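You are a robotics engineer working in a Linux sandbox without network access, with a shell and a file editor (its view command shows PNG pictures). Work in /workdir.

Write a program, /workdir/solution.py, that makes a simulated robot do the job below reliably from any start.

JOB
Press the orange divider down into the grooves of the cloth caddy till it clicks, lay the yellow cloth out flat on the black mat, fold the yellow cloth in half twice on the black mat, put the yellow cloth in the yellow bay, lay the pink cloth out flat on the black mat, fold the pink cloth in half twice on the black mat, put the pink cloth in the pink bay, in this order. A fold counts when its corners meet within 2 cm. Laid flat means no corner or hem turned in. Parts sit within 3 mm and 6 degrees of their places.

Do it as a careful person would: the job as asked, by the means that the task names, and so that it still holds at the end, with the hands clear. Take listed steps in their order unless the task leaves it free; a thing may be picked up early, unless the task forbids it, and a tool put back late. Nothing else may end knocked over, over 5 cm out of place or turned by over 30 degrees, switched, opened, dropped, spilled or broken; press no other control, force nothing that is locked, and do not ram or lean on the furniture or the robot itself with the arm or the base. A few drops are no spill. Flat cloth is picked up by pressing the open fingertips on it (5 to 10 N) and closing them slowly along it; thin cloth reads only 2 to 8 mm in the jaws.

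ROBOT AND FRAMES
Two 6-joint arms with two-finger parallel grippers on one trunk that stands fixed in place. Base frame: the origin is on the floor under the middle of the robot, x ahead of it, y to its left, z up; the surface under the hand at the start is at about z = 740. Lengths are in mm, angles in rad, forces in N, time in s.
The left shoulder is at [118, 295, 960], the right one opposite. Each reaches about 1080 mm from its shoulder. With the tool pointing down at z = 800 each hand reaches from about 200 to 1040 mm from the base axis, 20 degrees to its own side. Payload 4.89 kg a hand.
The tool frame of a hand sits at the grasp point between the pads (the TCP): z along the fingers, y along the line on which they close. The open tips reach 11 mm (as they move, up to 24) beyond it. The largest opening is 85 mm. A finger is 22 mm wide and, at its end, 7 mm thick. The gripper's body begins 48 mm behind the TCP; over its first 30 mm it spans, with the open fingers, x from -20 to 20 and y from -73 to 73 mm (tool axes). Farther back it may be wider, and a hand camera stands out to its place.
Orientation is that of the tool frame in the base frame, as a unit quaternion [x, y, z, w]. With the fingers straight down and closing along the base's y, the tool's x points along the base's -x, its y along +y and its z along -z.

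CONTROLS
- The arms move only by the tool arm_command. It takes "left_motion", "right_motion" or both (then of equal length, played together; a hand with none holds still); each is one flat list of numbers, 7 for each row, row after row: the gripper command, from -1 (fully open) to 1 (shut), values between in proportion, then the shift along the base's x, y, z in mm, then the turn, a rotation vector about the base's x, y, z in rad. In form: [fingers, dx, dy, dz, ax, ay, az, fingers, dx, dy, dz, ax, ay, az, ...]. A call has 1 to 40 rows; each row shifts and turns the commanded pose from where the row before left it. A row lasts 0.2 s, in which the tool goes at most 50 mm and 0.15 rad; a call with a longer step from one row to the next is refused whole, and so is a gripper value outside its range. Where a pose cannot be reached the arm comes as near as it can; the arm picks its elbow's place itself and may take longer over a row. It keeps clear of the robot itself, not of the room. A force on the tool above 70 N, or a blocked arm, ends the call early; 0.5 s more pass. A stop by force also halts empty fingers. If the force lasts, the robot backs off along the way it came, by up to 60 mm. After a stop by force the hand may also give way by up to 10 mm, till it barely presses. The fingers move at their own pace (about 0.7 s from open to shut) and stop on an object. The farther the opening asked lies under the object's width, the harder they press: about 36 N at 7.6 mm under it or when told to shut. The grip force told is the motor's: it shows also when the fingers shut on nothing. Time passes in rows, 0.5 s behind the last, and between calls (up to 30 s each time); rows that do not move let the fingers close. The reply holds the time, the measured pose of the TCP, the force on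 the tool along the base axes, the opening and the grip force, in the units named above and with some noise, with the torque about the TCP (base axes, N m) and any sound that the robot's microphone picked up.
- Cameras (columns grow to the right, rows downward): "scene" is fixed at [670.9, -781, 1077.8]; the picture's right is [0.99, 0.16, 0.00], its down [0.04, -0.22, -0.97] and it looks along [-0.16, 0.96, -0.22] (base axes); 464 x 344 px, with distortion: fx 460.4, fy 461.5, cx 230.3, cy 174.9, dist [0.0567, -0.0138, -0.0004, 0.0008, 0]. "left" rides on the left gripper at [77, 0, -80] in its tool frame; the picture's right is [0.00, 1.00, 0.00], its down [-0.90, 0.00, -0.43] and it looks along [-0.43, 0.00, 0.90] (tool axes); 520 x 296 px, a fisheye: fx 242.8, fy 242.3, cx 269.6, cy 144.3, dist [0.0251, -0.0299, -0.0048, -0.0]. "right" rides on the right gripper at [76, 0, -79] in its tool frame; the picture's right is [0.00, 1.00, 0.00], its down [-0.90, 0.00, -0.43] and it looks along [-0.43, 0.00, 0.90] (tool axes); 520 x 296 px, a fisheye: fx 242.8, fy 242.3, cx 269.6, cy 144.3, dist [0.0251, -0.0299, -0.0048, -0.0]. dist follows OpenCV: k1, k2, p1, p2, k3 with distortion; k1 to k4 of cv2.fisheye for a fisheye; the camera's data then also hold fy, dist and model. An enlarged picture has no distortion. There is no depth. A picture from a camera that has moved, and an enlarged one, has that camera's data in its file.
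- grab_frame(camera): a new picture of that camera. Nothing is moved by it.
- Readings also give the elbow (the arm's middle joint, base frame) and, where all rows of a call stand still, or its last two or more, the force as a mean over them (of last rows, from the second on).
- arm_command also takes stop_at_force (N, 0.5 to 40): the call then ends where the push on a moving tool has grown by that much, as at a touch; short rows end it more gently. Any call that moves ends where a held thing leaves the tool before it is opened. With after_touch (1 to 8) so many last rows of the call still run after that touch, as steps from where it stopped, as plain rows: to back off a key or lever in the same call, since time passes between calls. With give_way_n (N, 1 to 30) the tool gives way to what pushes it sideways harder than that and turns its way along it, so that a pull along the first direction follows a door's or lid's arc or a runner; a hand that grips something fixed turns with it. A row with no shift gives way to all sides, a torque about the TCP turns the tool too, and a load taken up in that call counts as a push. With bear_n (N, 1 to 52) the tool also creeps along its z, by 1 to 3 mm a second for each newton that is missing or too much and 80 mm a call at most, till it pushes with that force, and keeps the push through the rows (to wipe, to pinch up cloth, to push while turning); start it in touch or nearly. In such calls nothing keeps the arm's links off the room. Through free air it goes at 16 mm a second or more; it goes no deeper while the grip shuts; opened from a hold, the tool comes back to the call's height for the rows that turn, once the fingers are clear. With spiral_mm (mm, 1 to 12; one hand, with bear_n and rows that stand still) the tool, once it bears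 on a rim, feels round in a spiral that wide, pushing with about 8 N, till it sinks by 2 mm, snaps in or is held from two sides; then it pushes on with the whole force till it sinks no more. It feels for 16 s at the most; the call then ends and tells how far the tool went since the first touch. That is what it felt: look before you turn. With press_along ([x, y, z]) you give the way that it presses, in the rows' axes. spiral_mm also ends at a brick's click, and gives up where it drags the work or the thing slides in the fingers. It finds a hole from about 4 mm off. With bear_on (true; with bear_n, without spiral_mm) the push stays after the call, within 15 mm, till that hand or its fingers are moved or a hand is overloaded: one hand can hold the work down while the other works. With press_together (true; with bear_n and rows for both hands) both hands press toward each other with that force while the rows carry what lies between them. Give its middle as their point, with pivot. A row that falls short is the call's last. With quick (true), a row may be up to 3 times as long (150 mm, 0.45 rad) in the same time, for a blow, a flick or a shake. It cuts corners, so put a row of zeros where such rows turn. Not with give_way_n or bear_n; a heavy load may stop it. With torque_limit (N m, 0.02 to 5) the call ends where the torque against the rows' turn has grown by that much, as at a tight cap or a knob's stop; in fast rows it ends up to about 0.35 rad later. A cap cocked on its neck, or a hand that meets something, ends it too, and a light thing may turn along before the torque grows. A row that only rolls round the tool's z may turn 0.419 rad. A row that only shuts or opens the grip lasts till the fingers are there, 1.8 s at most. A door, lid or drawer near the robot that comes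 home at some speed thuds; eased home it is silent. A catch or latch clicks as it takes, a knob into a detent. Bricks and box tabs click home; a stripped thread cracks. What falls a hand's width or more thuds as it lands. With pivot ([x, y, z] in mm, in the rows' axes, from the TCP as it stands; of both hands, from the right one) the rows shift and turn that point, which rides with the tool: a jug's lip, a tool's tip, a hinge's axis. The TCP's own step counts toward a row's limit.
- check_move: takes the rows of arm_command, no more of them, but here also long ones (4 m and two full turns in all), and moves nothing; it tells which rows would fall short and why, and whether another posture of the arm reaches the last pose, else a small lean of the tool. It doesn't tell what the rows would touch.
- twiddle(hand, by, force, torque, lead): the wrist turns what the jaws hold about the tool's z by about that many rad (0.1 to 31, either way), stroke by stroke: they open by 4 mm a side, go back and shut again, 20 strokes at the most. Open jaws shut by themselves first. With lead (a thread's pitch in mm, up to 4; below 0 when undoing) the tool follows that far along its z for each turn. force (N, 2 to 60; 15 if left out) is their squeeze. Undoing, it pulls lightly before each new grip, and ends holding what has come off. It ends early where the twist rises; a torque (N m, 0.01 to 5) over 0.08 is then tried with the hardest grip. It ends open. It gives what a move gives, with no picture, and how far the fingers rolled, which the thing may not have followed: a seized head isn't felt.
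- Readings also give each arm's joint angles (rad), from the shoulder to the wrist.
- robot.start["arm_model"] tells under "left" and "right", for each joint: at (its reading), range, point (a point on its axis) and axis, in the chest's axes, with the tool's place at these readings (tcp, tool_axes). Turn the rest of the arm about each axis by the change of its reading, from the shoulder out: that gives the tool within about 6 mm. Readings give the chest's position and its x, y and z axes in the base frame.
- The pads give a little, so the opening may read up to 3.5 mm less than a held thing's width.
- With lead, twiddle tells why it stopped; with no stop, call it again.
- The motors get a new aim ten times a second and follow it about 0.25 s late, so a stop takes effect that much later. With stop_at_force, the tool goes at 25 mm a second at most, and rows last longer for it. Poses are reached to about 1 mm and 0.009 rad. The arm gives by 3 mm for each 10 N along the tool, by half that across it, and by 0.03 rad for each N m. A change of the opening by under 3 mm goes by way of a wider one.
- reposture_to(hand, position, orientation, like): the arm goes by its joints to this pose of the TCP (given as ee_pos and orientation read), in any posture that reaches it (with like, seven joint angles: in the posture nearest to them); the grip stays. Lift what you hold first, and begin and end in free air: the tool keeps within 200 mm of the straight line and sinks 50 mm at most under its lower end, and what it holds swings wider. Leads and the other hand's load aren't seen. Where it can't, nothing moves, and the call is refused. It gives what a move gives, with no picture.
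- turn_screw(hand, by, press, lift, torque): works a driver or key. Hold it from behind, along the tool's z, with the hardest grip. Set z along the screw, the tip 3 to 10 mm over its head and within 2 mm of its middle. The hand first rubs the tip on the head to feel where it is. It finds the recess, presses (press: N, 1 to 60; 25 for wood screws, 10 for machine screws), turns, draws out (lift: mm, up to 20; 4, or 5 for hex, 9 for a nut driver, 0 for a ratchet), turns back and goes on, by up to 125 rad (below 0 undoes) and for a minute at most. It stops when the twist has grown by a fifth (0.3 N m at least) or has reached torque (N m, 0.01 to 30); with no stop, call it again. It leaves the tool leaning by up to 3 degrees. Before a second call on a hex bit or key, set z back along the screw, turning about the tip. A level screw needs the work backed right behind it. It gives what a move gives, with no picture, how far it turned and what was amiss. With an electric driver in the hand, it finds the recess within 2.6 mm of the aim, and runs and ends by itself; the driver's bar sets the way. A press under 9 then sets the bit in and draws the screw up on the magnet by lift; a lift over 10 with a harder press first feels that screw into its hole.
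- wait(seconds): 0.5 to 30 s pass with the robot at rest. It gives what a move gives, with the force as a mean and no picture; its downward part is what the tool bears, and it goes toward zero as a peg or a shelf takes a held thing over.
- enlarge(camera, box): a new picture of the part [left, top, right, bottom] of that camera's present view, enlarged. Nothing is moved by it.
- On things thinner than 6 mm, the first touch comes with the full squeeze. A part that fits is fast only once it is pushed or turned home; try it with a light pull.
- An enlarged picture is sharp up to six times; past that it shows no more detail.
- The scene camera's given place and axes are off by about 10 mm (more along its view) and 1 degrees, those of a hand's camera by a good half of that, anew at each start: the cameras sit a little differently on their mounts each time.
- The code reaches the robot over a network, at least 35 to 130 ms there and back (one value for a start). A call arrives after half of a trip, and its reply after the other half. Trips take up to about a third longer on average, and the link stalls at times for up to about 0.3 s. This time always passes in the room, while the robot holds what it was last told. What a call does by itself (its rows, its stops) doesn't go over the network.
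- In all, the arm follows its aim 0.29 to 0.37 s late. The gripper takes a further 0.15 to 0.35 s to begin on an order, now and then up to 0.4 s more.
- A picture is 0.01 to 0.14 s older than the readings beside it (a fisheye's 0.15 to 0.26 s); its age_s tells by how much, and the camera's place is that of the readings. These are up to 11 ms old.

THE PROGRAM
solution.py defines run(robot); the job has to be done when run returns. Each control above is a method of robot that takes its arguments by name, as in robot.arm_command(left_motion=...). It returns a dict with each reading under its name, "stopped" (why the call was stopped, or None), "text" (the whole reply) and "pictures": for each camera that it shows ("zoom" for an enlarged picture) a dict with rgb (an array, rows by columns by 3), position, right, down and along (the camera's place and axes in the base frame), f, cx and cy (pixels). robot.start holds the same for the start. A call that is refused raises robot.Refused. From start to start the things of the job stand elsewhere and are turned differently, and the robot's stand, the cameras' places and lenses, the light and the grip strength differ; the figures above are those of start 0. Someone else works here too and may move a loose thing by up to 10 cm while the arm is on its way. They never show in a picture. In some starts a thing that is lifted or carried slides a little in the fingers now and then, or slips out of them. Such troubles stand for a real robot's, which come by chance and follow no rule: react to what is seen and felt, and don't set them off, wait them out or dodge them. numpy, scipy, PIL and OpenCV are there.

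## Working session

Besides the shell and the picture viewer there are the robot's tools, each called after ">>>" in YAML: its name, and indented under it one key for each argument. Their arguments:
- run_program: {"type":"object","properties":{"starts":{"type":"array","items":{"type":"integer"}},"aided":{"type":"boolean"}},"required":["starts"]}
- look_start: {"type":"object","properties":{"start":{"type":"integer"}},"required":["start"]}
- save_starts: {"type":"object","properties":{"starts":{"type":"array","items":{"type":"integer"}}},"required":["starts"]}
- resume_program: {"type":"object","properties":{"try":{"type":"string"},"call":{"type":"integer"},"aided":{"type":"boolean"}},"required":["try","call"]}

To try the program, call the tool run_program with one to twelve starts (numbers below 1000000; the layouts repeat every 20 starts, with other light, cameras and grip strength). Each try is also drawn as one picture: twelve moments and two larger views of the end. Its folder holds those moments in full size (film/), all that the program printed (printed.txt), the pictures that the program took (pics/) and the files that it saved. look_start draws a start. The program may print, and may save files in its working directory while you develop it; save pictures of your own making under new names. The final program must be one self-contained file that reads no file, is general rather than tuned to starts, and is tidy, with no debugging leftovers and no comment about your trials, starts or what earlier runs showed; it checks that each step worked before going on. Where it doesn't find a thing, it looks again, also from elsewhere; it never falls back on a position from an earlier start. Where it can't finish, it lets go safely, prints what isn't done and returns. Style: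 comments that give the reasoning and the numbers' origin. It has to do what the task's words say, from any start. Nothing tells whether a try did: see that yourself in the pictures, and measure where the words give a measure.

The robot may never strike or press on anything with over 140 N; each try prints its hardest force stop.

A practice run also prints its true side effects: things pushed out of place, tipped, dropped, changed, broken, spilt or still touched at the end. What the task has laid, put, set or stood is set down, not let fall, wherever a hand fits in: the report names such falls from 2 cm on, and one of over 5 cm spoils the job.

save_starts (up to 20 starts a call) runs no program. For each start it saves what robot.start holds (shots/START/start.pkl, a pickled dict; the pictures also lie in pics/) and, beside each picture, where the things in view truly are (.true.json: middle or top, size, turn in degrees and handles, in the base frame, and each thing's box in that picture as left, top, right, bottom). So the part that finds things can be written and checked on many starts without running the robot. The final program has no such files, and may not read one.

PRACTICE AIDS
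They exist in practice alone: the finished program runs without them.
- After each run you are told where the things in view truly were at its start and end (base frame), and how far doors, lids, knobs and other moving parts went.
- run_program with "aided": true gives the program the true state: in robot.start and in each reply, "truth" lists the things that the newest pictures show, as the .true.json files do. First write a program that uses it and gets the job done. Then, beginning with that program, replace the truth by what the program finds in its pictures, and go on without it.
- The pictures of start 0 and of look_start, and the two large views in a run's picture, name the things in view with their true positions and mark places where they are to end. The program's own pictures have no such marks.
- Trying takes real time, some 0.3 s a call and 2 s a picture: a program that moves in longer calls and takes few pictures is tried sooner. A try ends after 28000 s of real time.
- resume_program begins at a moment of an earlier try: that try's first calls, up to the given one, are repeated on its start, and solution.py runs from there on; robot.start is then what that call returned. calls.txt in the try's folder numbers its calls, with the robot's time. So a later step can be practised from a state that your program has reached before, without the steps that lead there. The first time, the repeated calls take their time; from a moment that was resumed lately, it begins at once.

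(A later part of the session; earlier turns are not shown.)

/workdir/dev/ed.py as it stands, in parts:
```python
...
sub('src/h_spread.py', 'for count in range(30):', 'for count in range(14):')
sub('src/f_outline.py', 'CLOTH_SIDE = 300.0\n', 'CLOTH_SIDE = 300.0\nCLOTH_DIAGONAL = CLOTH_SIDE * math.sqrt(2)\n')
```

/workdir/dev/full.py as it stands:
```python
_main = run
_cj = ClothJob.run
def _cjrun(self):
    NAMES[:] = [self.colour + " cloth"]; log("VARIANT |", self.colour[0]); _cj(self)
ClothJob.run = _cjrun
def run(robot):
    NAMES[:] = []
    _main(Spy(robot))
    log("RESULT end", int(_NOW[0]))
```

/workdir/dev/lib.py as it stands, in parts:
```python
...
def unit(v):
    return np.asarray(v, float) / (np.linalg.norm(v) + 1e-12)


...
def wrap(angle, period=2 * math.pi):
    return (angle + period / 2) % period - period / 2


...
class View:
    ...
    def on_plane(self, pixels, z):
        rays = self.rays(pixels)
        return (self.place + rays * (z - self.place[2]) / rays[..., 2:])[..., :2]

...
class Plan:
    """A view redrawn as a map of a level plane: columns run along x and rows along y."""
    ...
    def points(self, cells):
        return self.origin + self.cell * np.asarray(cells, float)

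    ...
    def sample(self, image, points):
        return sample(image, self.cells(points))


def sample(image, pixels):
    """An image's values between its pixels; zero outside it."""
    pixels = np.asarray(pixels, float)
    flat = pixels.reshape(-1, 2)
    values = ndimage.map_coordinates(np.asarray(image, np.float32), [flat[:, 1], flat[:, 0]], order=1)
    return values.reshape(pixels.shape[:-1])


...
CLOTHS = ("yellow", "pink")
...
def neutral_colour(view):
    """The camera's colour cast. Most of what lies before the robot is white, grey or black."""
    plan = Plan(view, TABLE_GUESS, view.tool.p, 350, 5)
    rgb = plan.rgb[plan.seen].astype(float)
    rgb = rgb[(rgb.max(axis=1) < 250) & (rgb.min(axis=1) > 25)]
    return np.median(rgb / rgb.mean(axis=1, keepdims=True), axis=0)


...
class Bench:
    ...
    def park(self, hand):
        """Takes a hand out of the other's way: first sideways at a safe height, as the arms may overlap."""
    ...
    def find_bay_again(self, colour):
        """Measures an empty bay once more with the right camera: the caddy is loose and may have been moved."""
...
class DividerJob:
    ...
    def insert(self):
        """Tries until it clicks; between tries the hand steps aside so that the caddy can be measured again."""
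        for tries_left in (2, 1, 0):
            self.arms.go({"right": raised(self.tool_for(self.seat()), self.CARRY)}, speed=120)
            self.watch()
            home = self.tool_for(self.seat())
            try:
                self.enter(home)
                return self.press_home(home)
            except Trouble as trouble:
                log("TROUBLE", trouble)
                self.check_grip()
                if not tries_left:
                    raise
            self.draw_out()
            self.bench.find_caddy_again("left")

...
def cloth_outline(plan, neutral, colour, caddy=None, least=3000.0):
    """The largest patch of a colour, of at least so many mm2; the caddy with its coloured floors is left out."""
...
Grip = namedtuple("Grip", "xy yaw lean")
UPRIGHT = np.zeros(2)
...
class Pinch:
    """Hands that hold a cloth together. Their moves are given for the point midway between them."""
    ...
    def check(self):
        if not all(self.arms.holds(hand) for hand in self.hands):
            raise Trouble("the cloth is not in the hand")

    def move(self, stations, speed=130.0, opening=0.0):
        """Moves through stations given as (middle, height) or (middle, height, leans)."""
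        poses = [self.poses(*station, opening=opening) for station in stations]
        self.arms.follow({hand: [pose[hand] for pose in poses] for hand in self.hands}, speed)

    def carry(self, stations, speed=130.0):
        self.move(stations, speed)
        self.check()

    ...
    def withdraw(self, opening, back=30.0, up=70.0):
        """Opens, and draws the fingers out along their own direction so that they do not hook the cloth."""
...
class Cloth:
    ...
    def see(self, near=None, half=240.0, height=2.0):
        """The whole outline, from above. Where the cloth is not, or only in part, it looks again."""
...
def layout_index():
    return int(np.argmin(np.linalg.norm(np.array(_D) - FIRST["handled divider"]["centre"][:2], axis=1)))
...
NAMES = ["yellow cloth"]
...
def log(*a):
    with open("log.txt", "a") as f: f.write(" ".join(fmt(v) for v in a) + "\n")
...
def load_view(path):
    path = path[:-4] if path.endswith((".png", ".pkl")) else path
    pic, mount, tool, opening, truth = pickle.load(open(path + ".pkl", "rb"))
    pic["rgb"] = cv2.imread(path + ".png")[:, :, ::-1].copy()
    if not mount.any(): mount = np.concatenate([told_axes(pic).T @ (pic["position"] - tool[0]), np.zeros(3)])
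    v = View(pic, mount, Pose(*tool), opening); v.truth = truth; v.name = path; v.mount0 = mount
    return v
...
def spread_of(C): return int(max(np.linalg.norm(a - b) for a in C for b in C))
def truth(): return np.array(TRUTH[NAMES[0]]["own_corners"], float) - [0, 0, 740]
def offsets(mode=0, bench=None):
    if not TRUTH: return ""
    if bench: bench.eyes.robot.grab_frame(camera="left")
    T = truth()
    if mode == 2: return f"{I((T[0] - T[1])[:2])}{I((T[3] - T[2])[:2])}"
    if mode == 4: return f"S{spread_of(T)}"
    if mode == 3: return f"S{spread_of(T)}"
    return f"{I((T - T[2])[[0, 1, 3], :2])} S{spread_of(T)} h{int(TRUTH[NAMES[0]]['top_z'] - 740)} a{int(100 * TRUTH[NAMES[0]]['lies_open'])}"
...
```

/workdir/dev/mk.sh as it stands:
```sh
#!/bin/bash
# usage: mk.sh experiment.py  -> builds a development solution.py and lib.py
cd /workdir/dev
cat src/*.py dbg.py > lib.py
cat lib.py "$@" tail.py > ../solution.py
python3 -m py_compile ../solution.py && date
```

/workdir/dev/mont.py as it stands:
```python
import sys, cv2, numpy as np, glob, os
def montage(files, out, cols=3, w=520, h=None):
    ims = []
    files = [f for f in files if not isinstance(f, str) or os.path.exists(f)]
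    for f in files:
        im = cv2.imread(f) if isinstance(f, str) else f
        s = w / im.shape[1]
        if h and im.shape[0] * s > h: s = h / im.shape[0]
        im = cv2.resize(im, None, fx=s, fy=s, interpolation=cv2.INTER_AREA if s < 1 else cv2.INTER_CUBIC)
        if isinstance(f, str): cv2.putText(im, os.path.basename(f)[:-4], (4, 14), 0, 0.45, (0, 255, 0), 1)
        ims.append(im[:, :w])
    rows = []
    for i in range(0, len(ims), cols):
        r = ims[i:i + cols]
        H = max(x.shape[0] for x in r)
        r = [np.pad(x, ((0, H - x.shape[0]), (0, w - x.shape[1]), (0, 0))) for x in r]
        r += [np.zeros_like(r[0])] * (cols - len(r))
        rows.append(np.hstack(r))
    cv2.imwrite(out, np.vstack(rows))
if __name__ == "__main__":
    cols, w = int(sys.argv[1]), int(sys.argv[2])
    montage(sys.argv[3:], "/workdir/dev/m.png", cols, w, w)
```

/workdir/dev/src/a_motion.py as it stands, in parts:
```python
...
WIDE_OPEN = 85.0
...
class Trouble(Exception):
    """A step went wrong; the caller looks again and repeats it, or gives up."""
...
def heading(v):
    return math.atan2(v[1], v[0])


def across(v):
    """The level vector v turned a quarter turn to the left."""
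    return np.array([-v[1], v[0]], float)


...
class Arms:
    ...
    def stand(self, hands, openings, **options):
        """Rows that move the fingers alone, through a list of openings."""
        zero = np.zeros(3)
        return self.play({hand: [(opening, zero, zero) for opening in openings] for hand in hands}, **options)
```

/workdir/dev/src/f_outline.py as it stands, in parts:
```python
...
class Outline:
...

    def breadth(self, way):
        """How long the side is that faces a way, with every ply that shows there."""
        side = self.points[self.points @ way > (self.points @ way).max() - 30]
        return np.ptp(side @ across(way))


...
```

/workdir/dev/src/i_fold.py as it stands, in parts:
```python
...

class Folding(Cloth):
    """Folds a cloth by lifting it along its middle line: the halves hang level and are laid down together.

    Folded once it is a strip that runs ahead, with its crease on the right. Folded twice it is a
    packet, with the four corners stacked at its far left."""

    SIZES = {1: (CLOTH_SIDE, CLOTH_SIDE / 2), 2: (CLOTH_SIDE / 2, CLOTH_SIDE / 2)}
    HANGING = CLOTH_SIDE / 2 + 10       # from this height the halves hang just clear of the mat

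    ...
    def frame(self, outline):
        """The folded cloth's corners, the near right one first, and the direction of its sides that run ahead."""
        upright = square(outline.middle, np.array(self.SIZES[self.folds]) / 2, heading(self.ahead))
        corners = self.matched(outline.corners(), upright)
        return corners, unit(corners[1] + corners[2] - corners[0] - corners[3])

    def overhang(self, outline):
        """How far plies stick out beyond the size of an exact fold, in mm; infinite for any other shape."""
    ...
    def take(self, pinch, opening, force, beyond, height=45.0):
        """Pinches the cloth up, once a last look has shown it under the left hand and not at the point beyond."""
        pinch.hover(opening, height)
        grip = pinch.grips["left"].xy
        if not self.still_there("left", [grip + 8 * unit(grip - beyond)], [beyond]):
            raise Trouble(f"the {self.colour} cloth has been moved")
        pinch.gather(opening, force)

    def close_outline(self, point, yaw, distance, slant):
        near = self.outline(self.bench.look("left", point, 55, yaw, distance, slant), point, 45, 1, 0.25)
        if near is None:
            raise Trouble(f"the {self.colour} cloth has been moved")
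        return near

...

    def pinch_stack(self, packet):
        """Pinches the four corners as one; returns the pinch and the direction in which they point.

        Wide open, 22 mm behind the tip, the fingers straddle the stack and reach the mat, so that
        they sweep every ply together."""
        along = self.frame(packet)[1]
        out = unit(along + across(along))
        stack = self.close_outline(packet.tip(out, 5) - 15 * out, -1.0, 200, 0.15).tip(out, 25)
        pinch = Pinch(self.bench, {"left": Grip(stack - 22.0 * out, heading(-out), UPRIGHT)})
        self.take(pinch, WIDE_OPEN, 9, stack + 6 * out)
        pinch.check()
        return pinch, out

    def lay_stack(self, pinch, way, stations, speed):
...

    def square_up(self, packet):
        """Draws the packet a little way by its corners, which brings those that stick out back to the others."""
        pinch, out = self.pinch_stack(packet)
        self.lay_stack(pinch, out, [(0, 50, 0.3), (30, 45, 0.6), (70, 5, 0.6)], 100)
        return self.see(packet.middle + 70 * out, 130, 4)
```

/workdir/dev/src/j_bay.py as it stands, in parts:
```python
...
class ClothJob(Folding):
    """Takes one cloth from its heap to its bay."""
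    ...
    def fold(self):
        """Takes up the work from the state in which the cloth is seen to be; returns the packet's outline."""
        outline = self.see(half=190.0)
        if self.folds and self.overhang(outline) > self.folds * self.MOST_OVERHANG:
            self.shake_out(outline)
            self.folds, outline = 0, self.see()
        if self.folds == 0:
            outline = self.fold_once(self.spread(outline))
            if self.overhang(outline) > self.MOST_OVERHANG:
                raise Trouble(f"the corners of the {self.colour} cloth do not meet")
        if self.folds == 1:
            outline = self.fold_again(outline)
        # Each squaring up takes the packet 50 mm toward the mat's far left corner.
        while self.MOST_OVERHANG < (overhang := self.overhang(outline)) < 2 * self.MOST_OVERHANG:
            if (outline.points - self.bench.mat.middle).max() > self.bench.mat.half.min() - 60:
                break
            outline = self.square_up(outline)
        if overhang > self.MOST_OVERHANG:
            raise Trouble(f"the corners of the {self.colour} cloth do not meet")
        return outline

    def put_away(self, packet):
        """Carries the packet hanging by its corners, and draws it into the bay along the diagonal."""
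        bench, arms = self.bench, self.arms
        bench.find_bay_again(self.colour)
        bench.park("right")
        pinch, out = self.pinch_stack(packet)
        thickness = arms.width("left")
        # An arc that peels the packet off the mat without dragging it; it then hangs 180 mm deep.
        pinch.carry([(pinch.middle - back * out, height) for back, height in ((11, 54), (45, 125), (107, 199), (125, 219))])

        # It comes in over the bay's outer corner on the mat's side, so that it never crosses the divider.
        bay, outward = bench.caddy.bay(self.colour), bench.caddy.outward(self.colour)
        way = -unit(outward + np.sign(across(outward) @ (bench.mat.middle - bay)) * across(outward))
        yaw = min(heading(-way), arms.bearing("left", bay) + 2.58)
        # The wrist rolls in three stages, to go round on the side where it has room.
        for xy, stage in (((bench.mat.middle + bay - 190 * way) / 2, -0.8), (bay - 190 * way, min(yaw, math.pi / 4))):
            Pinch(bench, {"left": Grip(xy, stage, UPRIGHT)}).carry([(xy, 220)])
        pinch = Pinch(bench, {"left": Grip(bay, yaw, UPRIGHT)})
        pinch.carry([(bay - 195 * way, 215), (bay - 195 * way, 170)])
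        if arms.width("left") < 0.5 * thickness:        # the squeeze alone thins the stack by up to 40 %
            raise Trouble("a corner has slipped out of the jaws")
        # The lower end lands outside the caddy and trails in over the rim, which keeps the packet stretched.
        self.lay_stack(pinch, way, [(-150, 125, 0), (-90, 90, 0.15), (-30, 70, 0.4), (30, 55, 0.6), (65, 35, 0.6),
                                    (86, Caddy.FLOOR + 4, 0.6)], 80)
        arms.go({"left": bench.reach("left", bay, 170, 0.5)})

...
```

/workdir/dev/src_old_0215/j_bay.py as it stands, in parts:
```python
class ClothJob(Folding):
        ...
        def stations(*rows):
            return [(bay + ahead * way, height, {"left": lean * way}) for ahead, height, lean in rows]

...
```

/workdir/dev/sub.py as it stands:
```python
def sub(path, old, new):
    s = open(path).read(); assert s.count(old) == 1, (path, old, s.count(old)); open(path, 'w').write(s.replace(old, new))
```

View /workdir/dev/m.png

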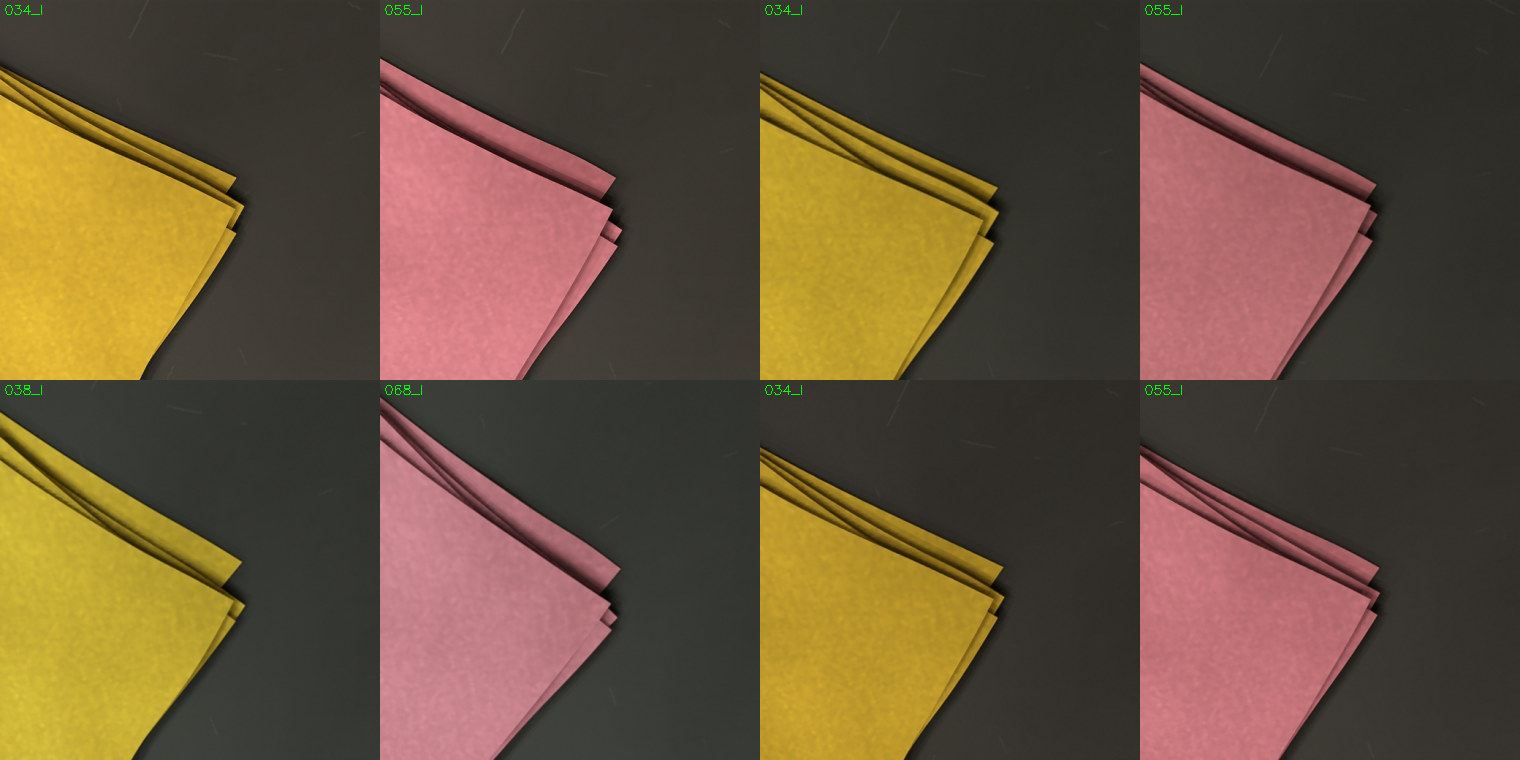

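```bash
cd /workdir/dev && cat > t30.py <<'EOF'
import glob, re, sys
from lib import *
import lib
lib.log = lambda *a: None
def fan(o, out):
    hull = cv2.convexHull(o.points.astype(np.float32))
    V = cv2.approxPolyDP(hull, 0.5, True)[:, 0].astype(float)
    E = np.roll(V, -1, axis=0) - V
    H = np.arctan2(E[:, 1], E[:, 0]); T = np.abs(wrap(H - np.roll(H, 1)))
    tip = o.tip(out, 25)
    C = V[(T > 0.25) & (np.linalg.norm(V - tip, axis=1) < 28)]
    return max([np.linalg.norm(a - b) for a in C for b in C], default=99)
R = []
for d in sorted(sum((glob.glob(f'/workdir/runs/{r}_*') for r in sys.argv[1:]), [])):
    L = open(d + '/log.txt').read().split('\n'); n = 0
    neutral = neutral_colour(load_view(d + '/v/001_l'))
    for l in L:
        if 'view v/' in l: n += 1
        if re.fullmatch(r'PINCH [\d.]+', l):
            v = load_view(f'{d}/v/{n-1:03d}_l')
            if v.picture.get('model') == 'fisheye' or v.place[2] > 1000: continue
            c = v.on_plane(np.array(v.rgb.shape[1::-1]) / 2, 741)
            name = min(('yellow', 'pink'), key=lambda k: np.linalg.norm(np.array(v.truth[k + ' cloth']['own_corners'])[:, :2].mean(0) - c))
            T = np.array(v.truth[name + ' cloth']['own_corners'], float)
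            o = cloth_outline(Plan(v, 741, c, 45, .25), neutral, name, None, 100)
            R.append((spread_of(T), spread_of(T[:, :2]), int(round(fan(o, unit([1, 1])))), d[-3:] + name[0]))
print(' '.join(f"{a}/{b}:{c}" for a, b, c, d in sorted(R)))
EOF
python3 t30.py 038 039 040 042
```

```text
5/4:2 7/7:5 8/7:6 8/8:6 10/10:9 11/8:7 11/10:12 12/9:11 12/11:12 12/11:13 12/11:14 12/12:12 12/12:14 12/12:15 13/11:11 13/12:14 13/13:0 13/13:8 13/13:11 14/13:0 14/13:7 14/13:10 14/13:10 14/13:14 14/14:11 14/14:11 14/14:15 14/14:15 14/14:16 14/14:16 15/14:10 15/15:9 15/15:11 15/15:11 15/15:12 15/15:13 15/15:15 15/15:16 15/15:16 15/15:17 15/15:17 15/15:17 15/15:17 16/16:17 16/16:18 16/16:19 17/15:11 17/16:18 17/17:11 17/17:11 17/17:15 17/17:18 17/17:19 17/17:19 17/17:20 17/17:20 18/17:14 18/18:13 18/18:19 18/18:19 18/18:20 18/18:21 19/19:11 19/19:20 19/19:20 20/20:2 20/20:15 20/20:22 21/20:22 21/21:0 21/21:22 21/21:23 22/22:22 22/22:22 23/23:24 23/23:26 24/24:26 24/24:26 25/25:15 27/25:26 33/33:0 41/41:0 43/43:18 44/44:24 46/46:47 50/49:1 65/65:0 69/69:0 73/73:0 74/74:0 76/76:0 77/77:0 83/83:0 89/89:0
```

```bash
cd /workdir/dev && python3 - <<'EOF'
s = open('t30.py').read()
a, b = s.index('def fan'), s.index('R = []')
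s = s[:a] + '''def fan(o, out):
    step = 10
    before, after = o.points - np.roll(o.points, step, axis=0), np.roll(o.points, -step, axis=0) - o.points
    bend = wrap(np.arctan2(*after.T[::-1]) - np.arctan2(*before.T[::-1]))
    clear = o.plan.sample(ndimage.binary_erosion(o.plan.seen, iterations=12), o.points) > .5
    bend *= np.sign(bend.sum())
    C = o.points[(bend > 0.6) & clear & (bend == ndimage.maximum_filter1d(bend, 2 * step, mode="wrap"))]
    return max([np.linalg.norm(a - b) for a in C for b in C], default=99)
''' + s[b:]
s = s.replace('{a}/{b}:{c}" for', '{a}:{c}" + (f"({d})" if abs(a - c) > 5 else "") for')
open('t30.py', 'w').write(s)
EOF
python3 t30.py 038 039 040 042
```

```text
5:16(303y) 7:5 8:5 8:6 10:55(308y) 11:7 11:9 12:9 12:9 12:12 12:13 12:12 12:12 12:13 13:10 13:14 13:0(353p) 13:8 13:11 14:0(353p) 14:10 14:14 14:16 14:16 14:11 14:11 14:11 14:15 14:16 14:16 15:10 15:8(287p) 15:11 15:11 15:12 15:12 15:13 15:15 15:16 15:16 15:17 15:17 15:17 16:17 16:18 16:19 17:18 17:18 17:11(353p) 17:11(358y) 17:15 17:16 17:18 17:18 17:19 17:20 18:13 18:13 18:19 18:19 18:20 18:21 19:11(302p) 19:15 19:20 20:0(310p) 20:14(308y) 20:22 21:22 21:22 21:22 21:46(305y) 22:22 22:23 23:25 23:30(353p) 24:23 24:26 25:26 27:25 33:33 41:43 43:44 44:44 46:46 50:0(301y) 65:0(309y) 69:0(309y) 73:0(301y) 74:1(290y) 76:0(309p) 77:19(307y) 83:0(300y) 89:0(287y)
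```

```bash
cd /workdir/dev && cat >> t30.py <<'EOF'
from mont import montage
montage([f for f in F][:8], '/workdir/dev/m.png', 4, 300, 300); print([f[-28:] for f in F][:8])
EOF
sed -i 's/^R = \[\]/R = []; F = []/; s/^\(            \)R.append(\(.*\))$/\1R.append(\2)\n\1if 14 < R[-1][0] < 22 and R[-1][2] < R[-1][0] - 4: F.append(v.name + ".png")/' t30.py && python3 t30.py 038 040 042 | tail -1
```

```text
['uns/038_start286/v/035_l.png', 'uns/038_start287/v/069_l.png', 'uns/038_start288/v/035_l.png', 'uns/042_start353/v/052_l.png', 'uns/042_start358/v/034_l.png', 'uns/042_start360/v/038_l.png']
```

View /workdir/dev/m.png

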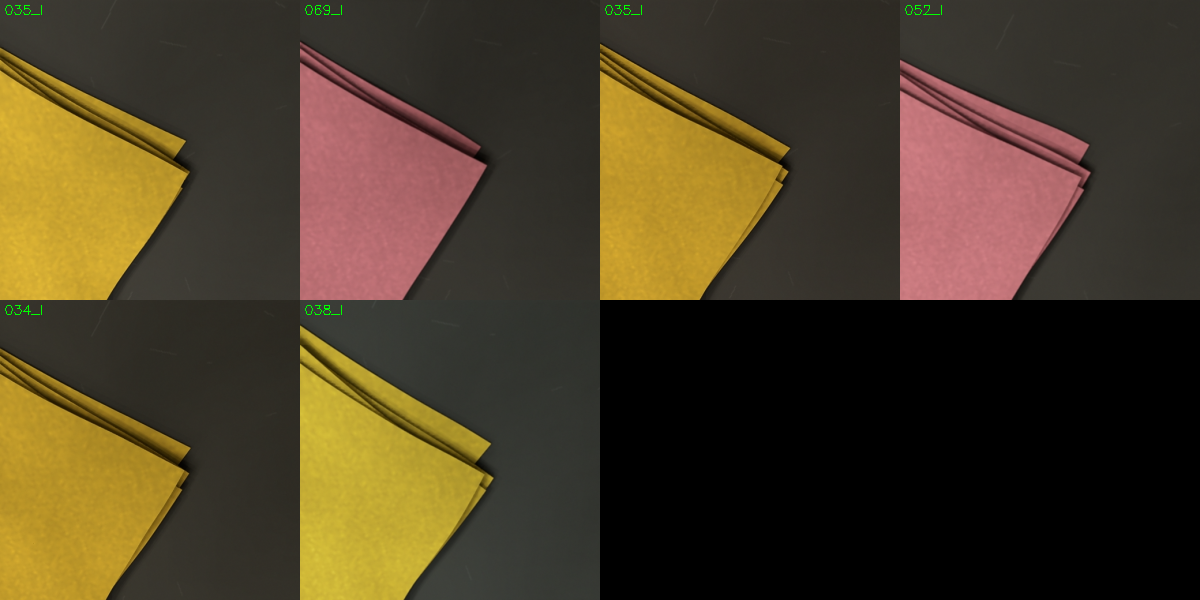

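```bash
cd /workdir/dev && sed -i 's/bend > 0.6/bend > 0.4/; s/clear = o.plan.sample.*/clear = np.linalg.norm(o.points - o.tip(out, 25), axis=1) < 25/' t30.py && python3 t30.py 038 039 040 042 | head -1
```

```text
5:16(303y) 7:5 8:18(357p) 8:6 10:9 11:7 11:9 12:9 12:12 12:13 12:14 12:12 12:12 12:13 13:31(360y) 13:14 13:0(353p) 13:8 13:11 14:0(353p) 14:10 14:14 14:16 14:16 14:11 14:11 14:15 14:16 14:16 14:16 15:17 15:8(287p) 15:11 15:11 15:12 15:12 15:15 15:16 15:16 15:17 15:17 15:17 15:17 16:17 16:18 16:19 17:18 17:18 17:15 17:16 17:18 17:18 17:18 17:19 17:20 17:20 18:13 18:19 18:19 18:20 18:20 18:21 19:20 19:20 19:22 20:0(310p) 20:14(308y) 20:22 21:22 21:20 21:22 21:22 22:22 22:23 23:25 23:30(353p) 24:23 24:26 25:26 27:25 33:4(303y) 41:7(306p) 43:18(307y) 44:24(300y) 46:19(300p) 50:15(301y) 65:0(309y) 69:0(309y) 73:0(301y) 74:1(290y) 76:0(309p) 77:19(307y) 83:0(300y) 89:6(287y)
```

```bash
cd /workdir/dev && python3 - <<'EOF'
from sub import sub
sub('src/f_outline.py', '''    def breadth(self, way):''', '''    def fan(self, way):
        """How far apart the corners of stacked plies lie that point along a way: each makes a sharp bend."""
        step = round(2.5 / self.plan.cell)
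        legs = np.roll(self.points, -step, axis=0) - self.points
        headings = np.arctan2(legs[:, 1], legs[:, 0])
        bends = wrap(headings - np.roll(headings, step))
        sharp = (bends > 0.45) & (bends == ndimage.maximum_filter1d(bends, 2 * step, mode="wrap"))
        corners = self.points[sharp & (np.linalg.norm(self.points - self.tip(way, 25), axis=1) < 25)]
        return np.linalg.norm(corners - corners[:, None], axis=2).max(initial=0.0)

    def breadth(self, way):''')
sub('src/i_fold.py', '''    def pinch_stack(self, packet):
        """Pinches the four corners as one; returns the pinch and the direction in which they point.
''', '''    def see_stack(self, packet):
        """The packet's four corners, from close by."""
        along = self.frame(packet)[1]
        out = unit(along + across(along))
        near = self.close_outline(packet.tip(out, 5) - 15 * out, -1.0, 200, 0.15)
        log("RESULT fan", int(near.fan(out)))
        return Stack(near.tip(out, 25), out, near.fan(out))

    def pinch_stack(self, stack):
        """Pinches the four corners as one.
''')
sub('src/i_fold.py', '''        along = self.frame(packet)[1]
        out = unit(along + across(along))
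        stack = self.close_outline(packet.tip(out, 5) - 15 * out, -1.0, 200, 0.15).tip(out, 25)
        pinch = Pinch(self.bench, {"left": Grip(stack - 22.0 * out, heading(-out), UPRIGHT)})
        self.take(pinch, WIDE_OPEN, 9, stack + 6 * out)
        pinch.check()
        return pinch, out
''', '''        pinch = Pinch(self.bench, {"left": Grip(stack.tip - 22.0 * stack.out, heading(-stack.out), UPRIGHT)})
        self.take(pinch, WIDE_OPEN, 9, stack.tip + 6 * stack.out)
        pinch.check()
        return pinch
''')
sub('src/i_fold.py', '''    def square_up(self, packet):''', '''    def square_up(self, stack):''')
sub('src/i_fold.py', '''        pinch, out = self.pinch_stack(packet)
        self.lay_stack(pinch, out, [(0, 50, 0.3), (30, 45, 0.6), (70, 5, 0.6)], 100)
        return self.see(packet.middle + 70 * out, 130, 4)''', '''        self.lay_stack(self.pinch_stack(stack), stack.out, [(0, 50, 0.3), (30, 45, 0.6), (70, 5, 0.6)], 100)
        return self.see(stack.tip - 40 * stack.out, 130, 4)''')
sub('src/i_fold.py', '''class Folding(Cloth):''', '''Stack = namedtuple("Stack", "tip out fan")      # four corners: where they end, which way they point, how far apart


class Folding(Cloth):''')
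s = open('src/j_bay.py').read()
a, b = s.index('        # Each squaring up'), s.index('    def put_away')
s = s[:a] + '''        for tries_left in (2, 1, 0):
            if self.overhang(outline) > 2 * self.MOST_OVERHANG:
                break
            stack = self.see_stack(outline)
            if stack.fan < 19.5 or not tries_left:
                return stack
            outline = self.square_up(stack)
        raise Trouble(f"the corners of the {self.colour} cloth do not meet")

''' + s[b:]
open('src/j_bay.py', 'w').write(s)
sub('src/j_bay.py', "returns the packet's outline.", "returns the packet's corners.")
sub('src/j_bay.py', 'def put_away(self, packet):', 'def put_away(self, stack):')
sub('src/j_bay.py', '''        bench.find_bay_again(self.colour)
        bench.park("right")
        pinch, out = self.pinch_stack(packet)
''', '''        pinch, out = self.pinch_stack(stack), stack.out
''')
sub('src/j_bay.py', '''        for tries_left in (2, 1, 0):
''', '''        self.bench.find_bay_again(self.colour)
        self.bench.park("right")
        for tries_left in (2, 1, 0):
''')
sub('src/j_bay.py', '+ 2.58)', '+ 3.1)')
sub('src/j_bay.py', 'min(heading(-way), ', 'min(heading(-way) + self.SKEW, ')
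EOF
cat > e33.py <<'EOF'
def lay_stack(self, pinch, way, stations, speed):
    path = lambda *rows: [(pinch.middle + a * way, h, {"left": k * way}) for a, h, k in rows]
    end, low, _ = stations[-1]; S = lambda t: log("RESULT", t + offsets(4, self.bench)) if end > 80 else 0
    S("z"); pinch.carry(path(*stations), speed); S("d")
    pinch.withdraw(30.0, 35, 30); S("r")
    self.arms.stand(["left"], [0.0])
    pinch.move(path((end, low + 60, 0.45))); pinch.move(path((end, low - 1.5, 0.45)), 40)
    if end > 80:
        pinch.move(path((end, low + 40, 0.45), (55, low + 40, .3)), 100); S("p")
        pinch.move(path((55, low + self.STROKE, .3), (98, low + self.STROKE, .5)), 40)
    pinch.move(path((end, low + 120, 0.45)), 100)
Folding.lay_stack = lay_stack
def _cjrun(self):
    k = layout_index() + CLOTHS.index(self.colour)
    self.SKEW = [0, .2][k % 2]; self.STROKE = [1, 4][k // 2 % 2]
    NAMES[:] = [self.colour + " cloth"]; log("VARIANT |", f"K{k % 2} H{self.STROKE}", self.colour[0]); _cj(self)
ClothJob.run = _cjrun
EOF
./mk.sh full.py e33.py
```

```text
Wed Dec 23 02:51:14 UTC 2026
```

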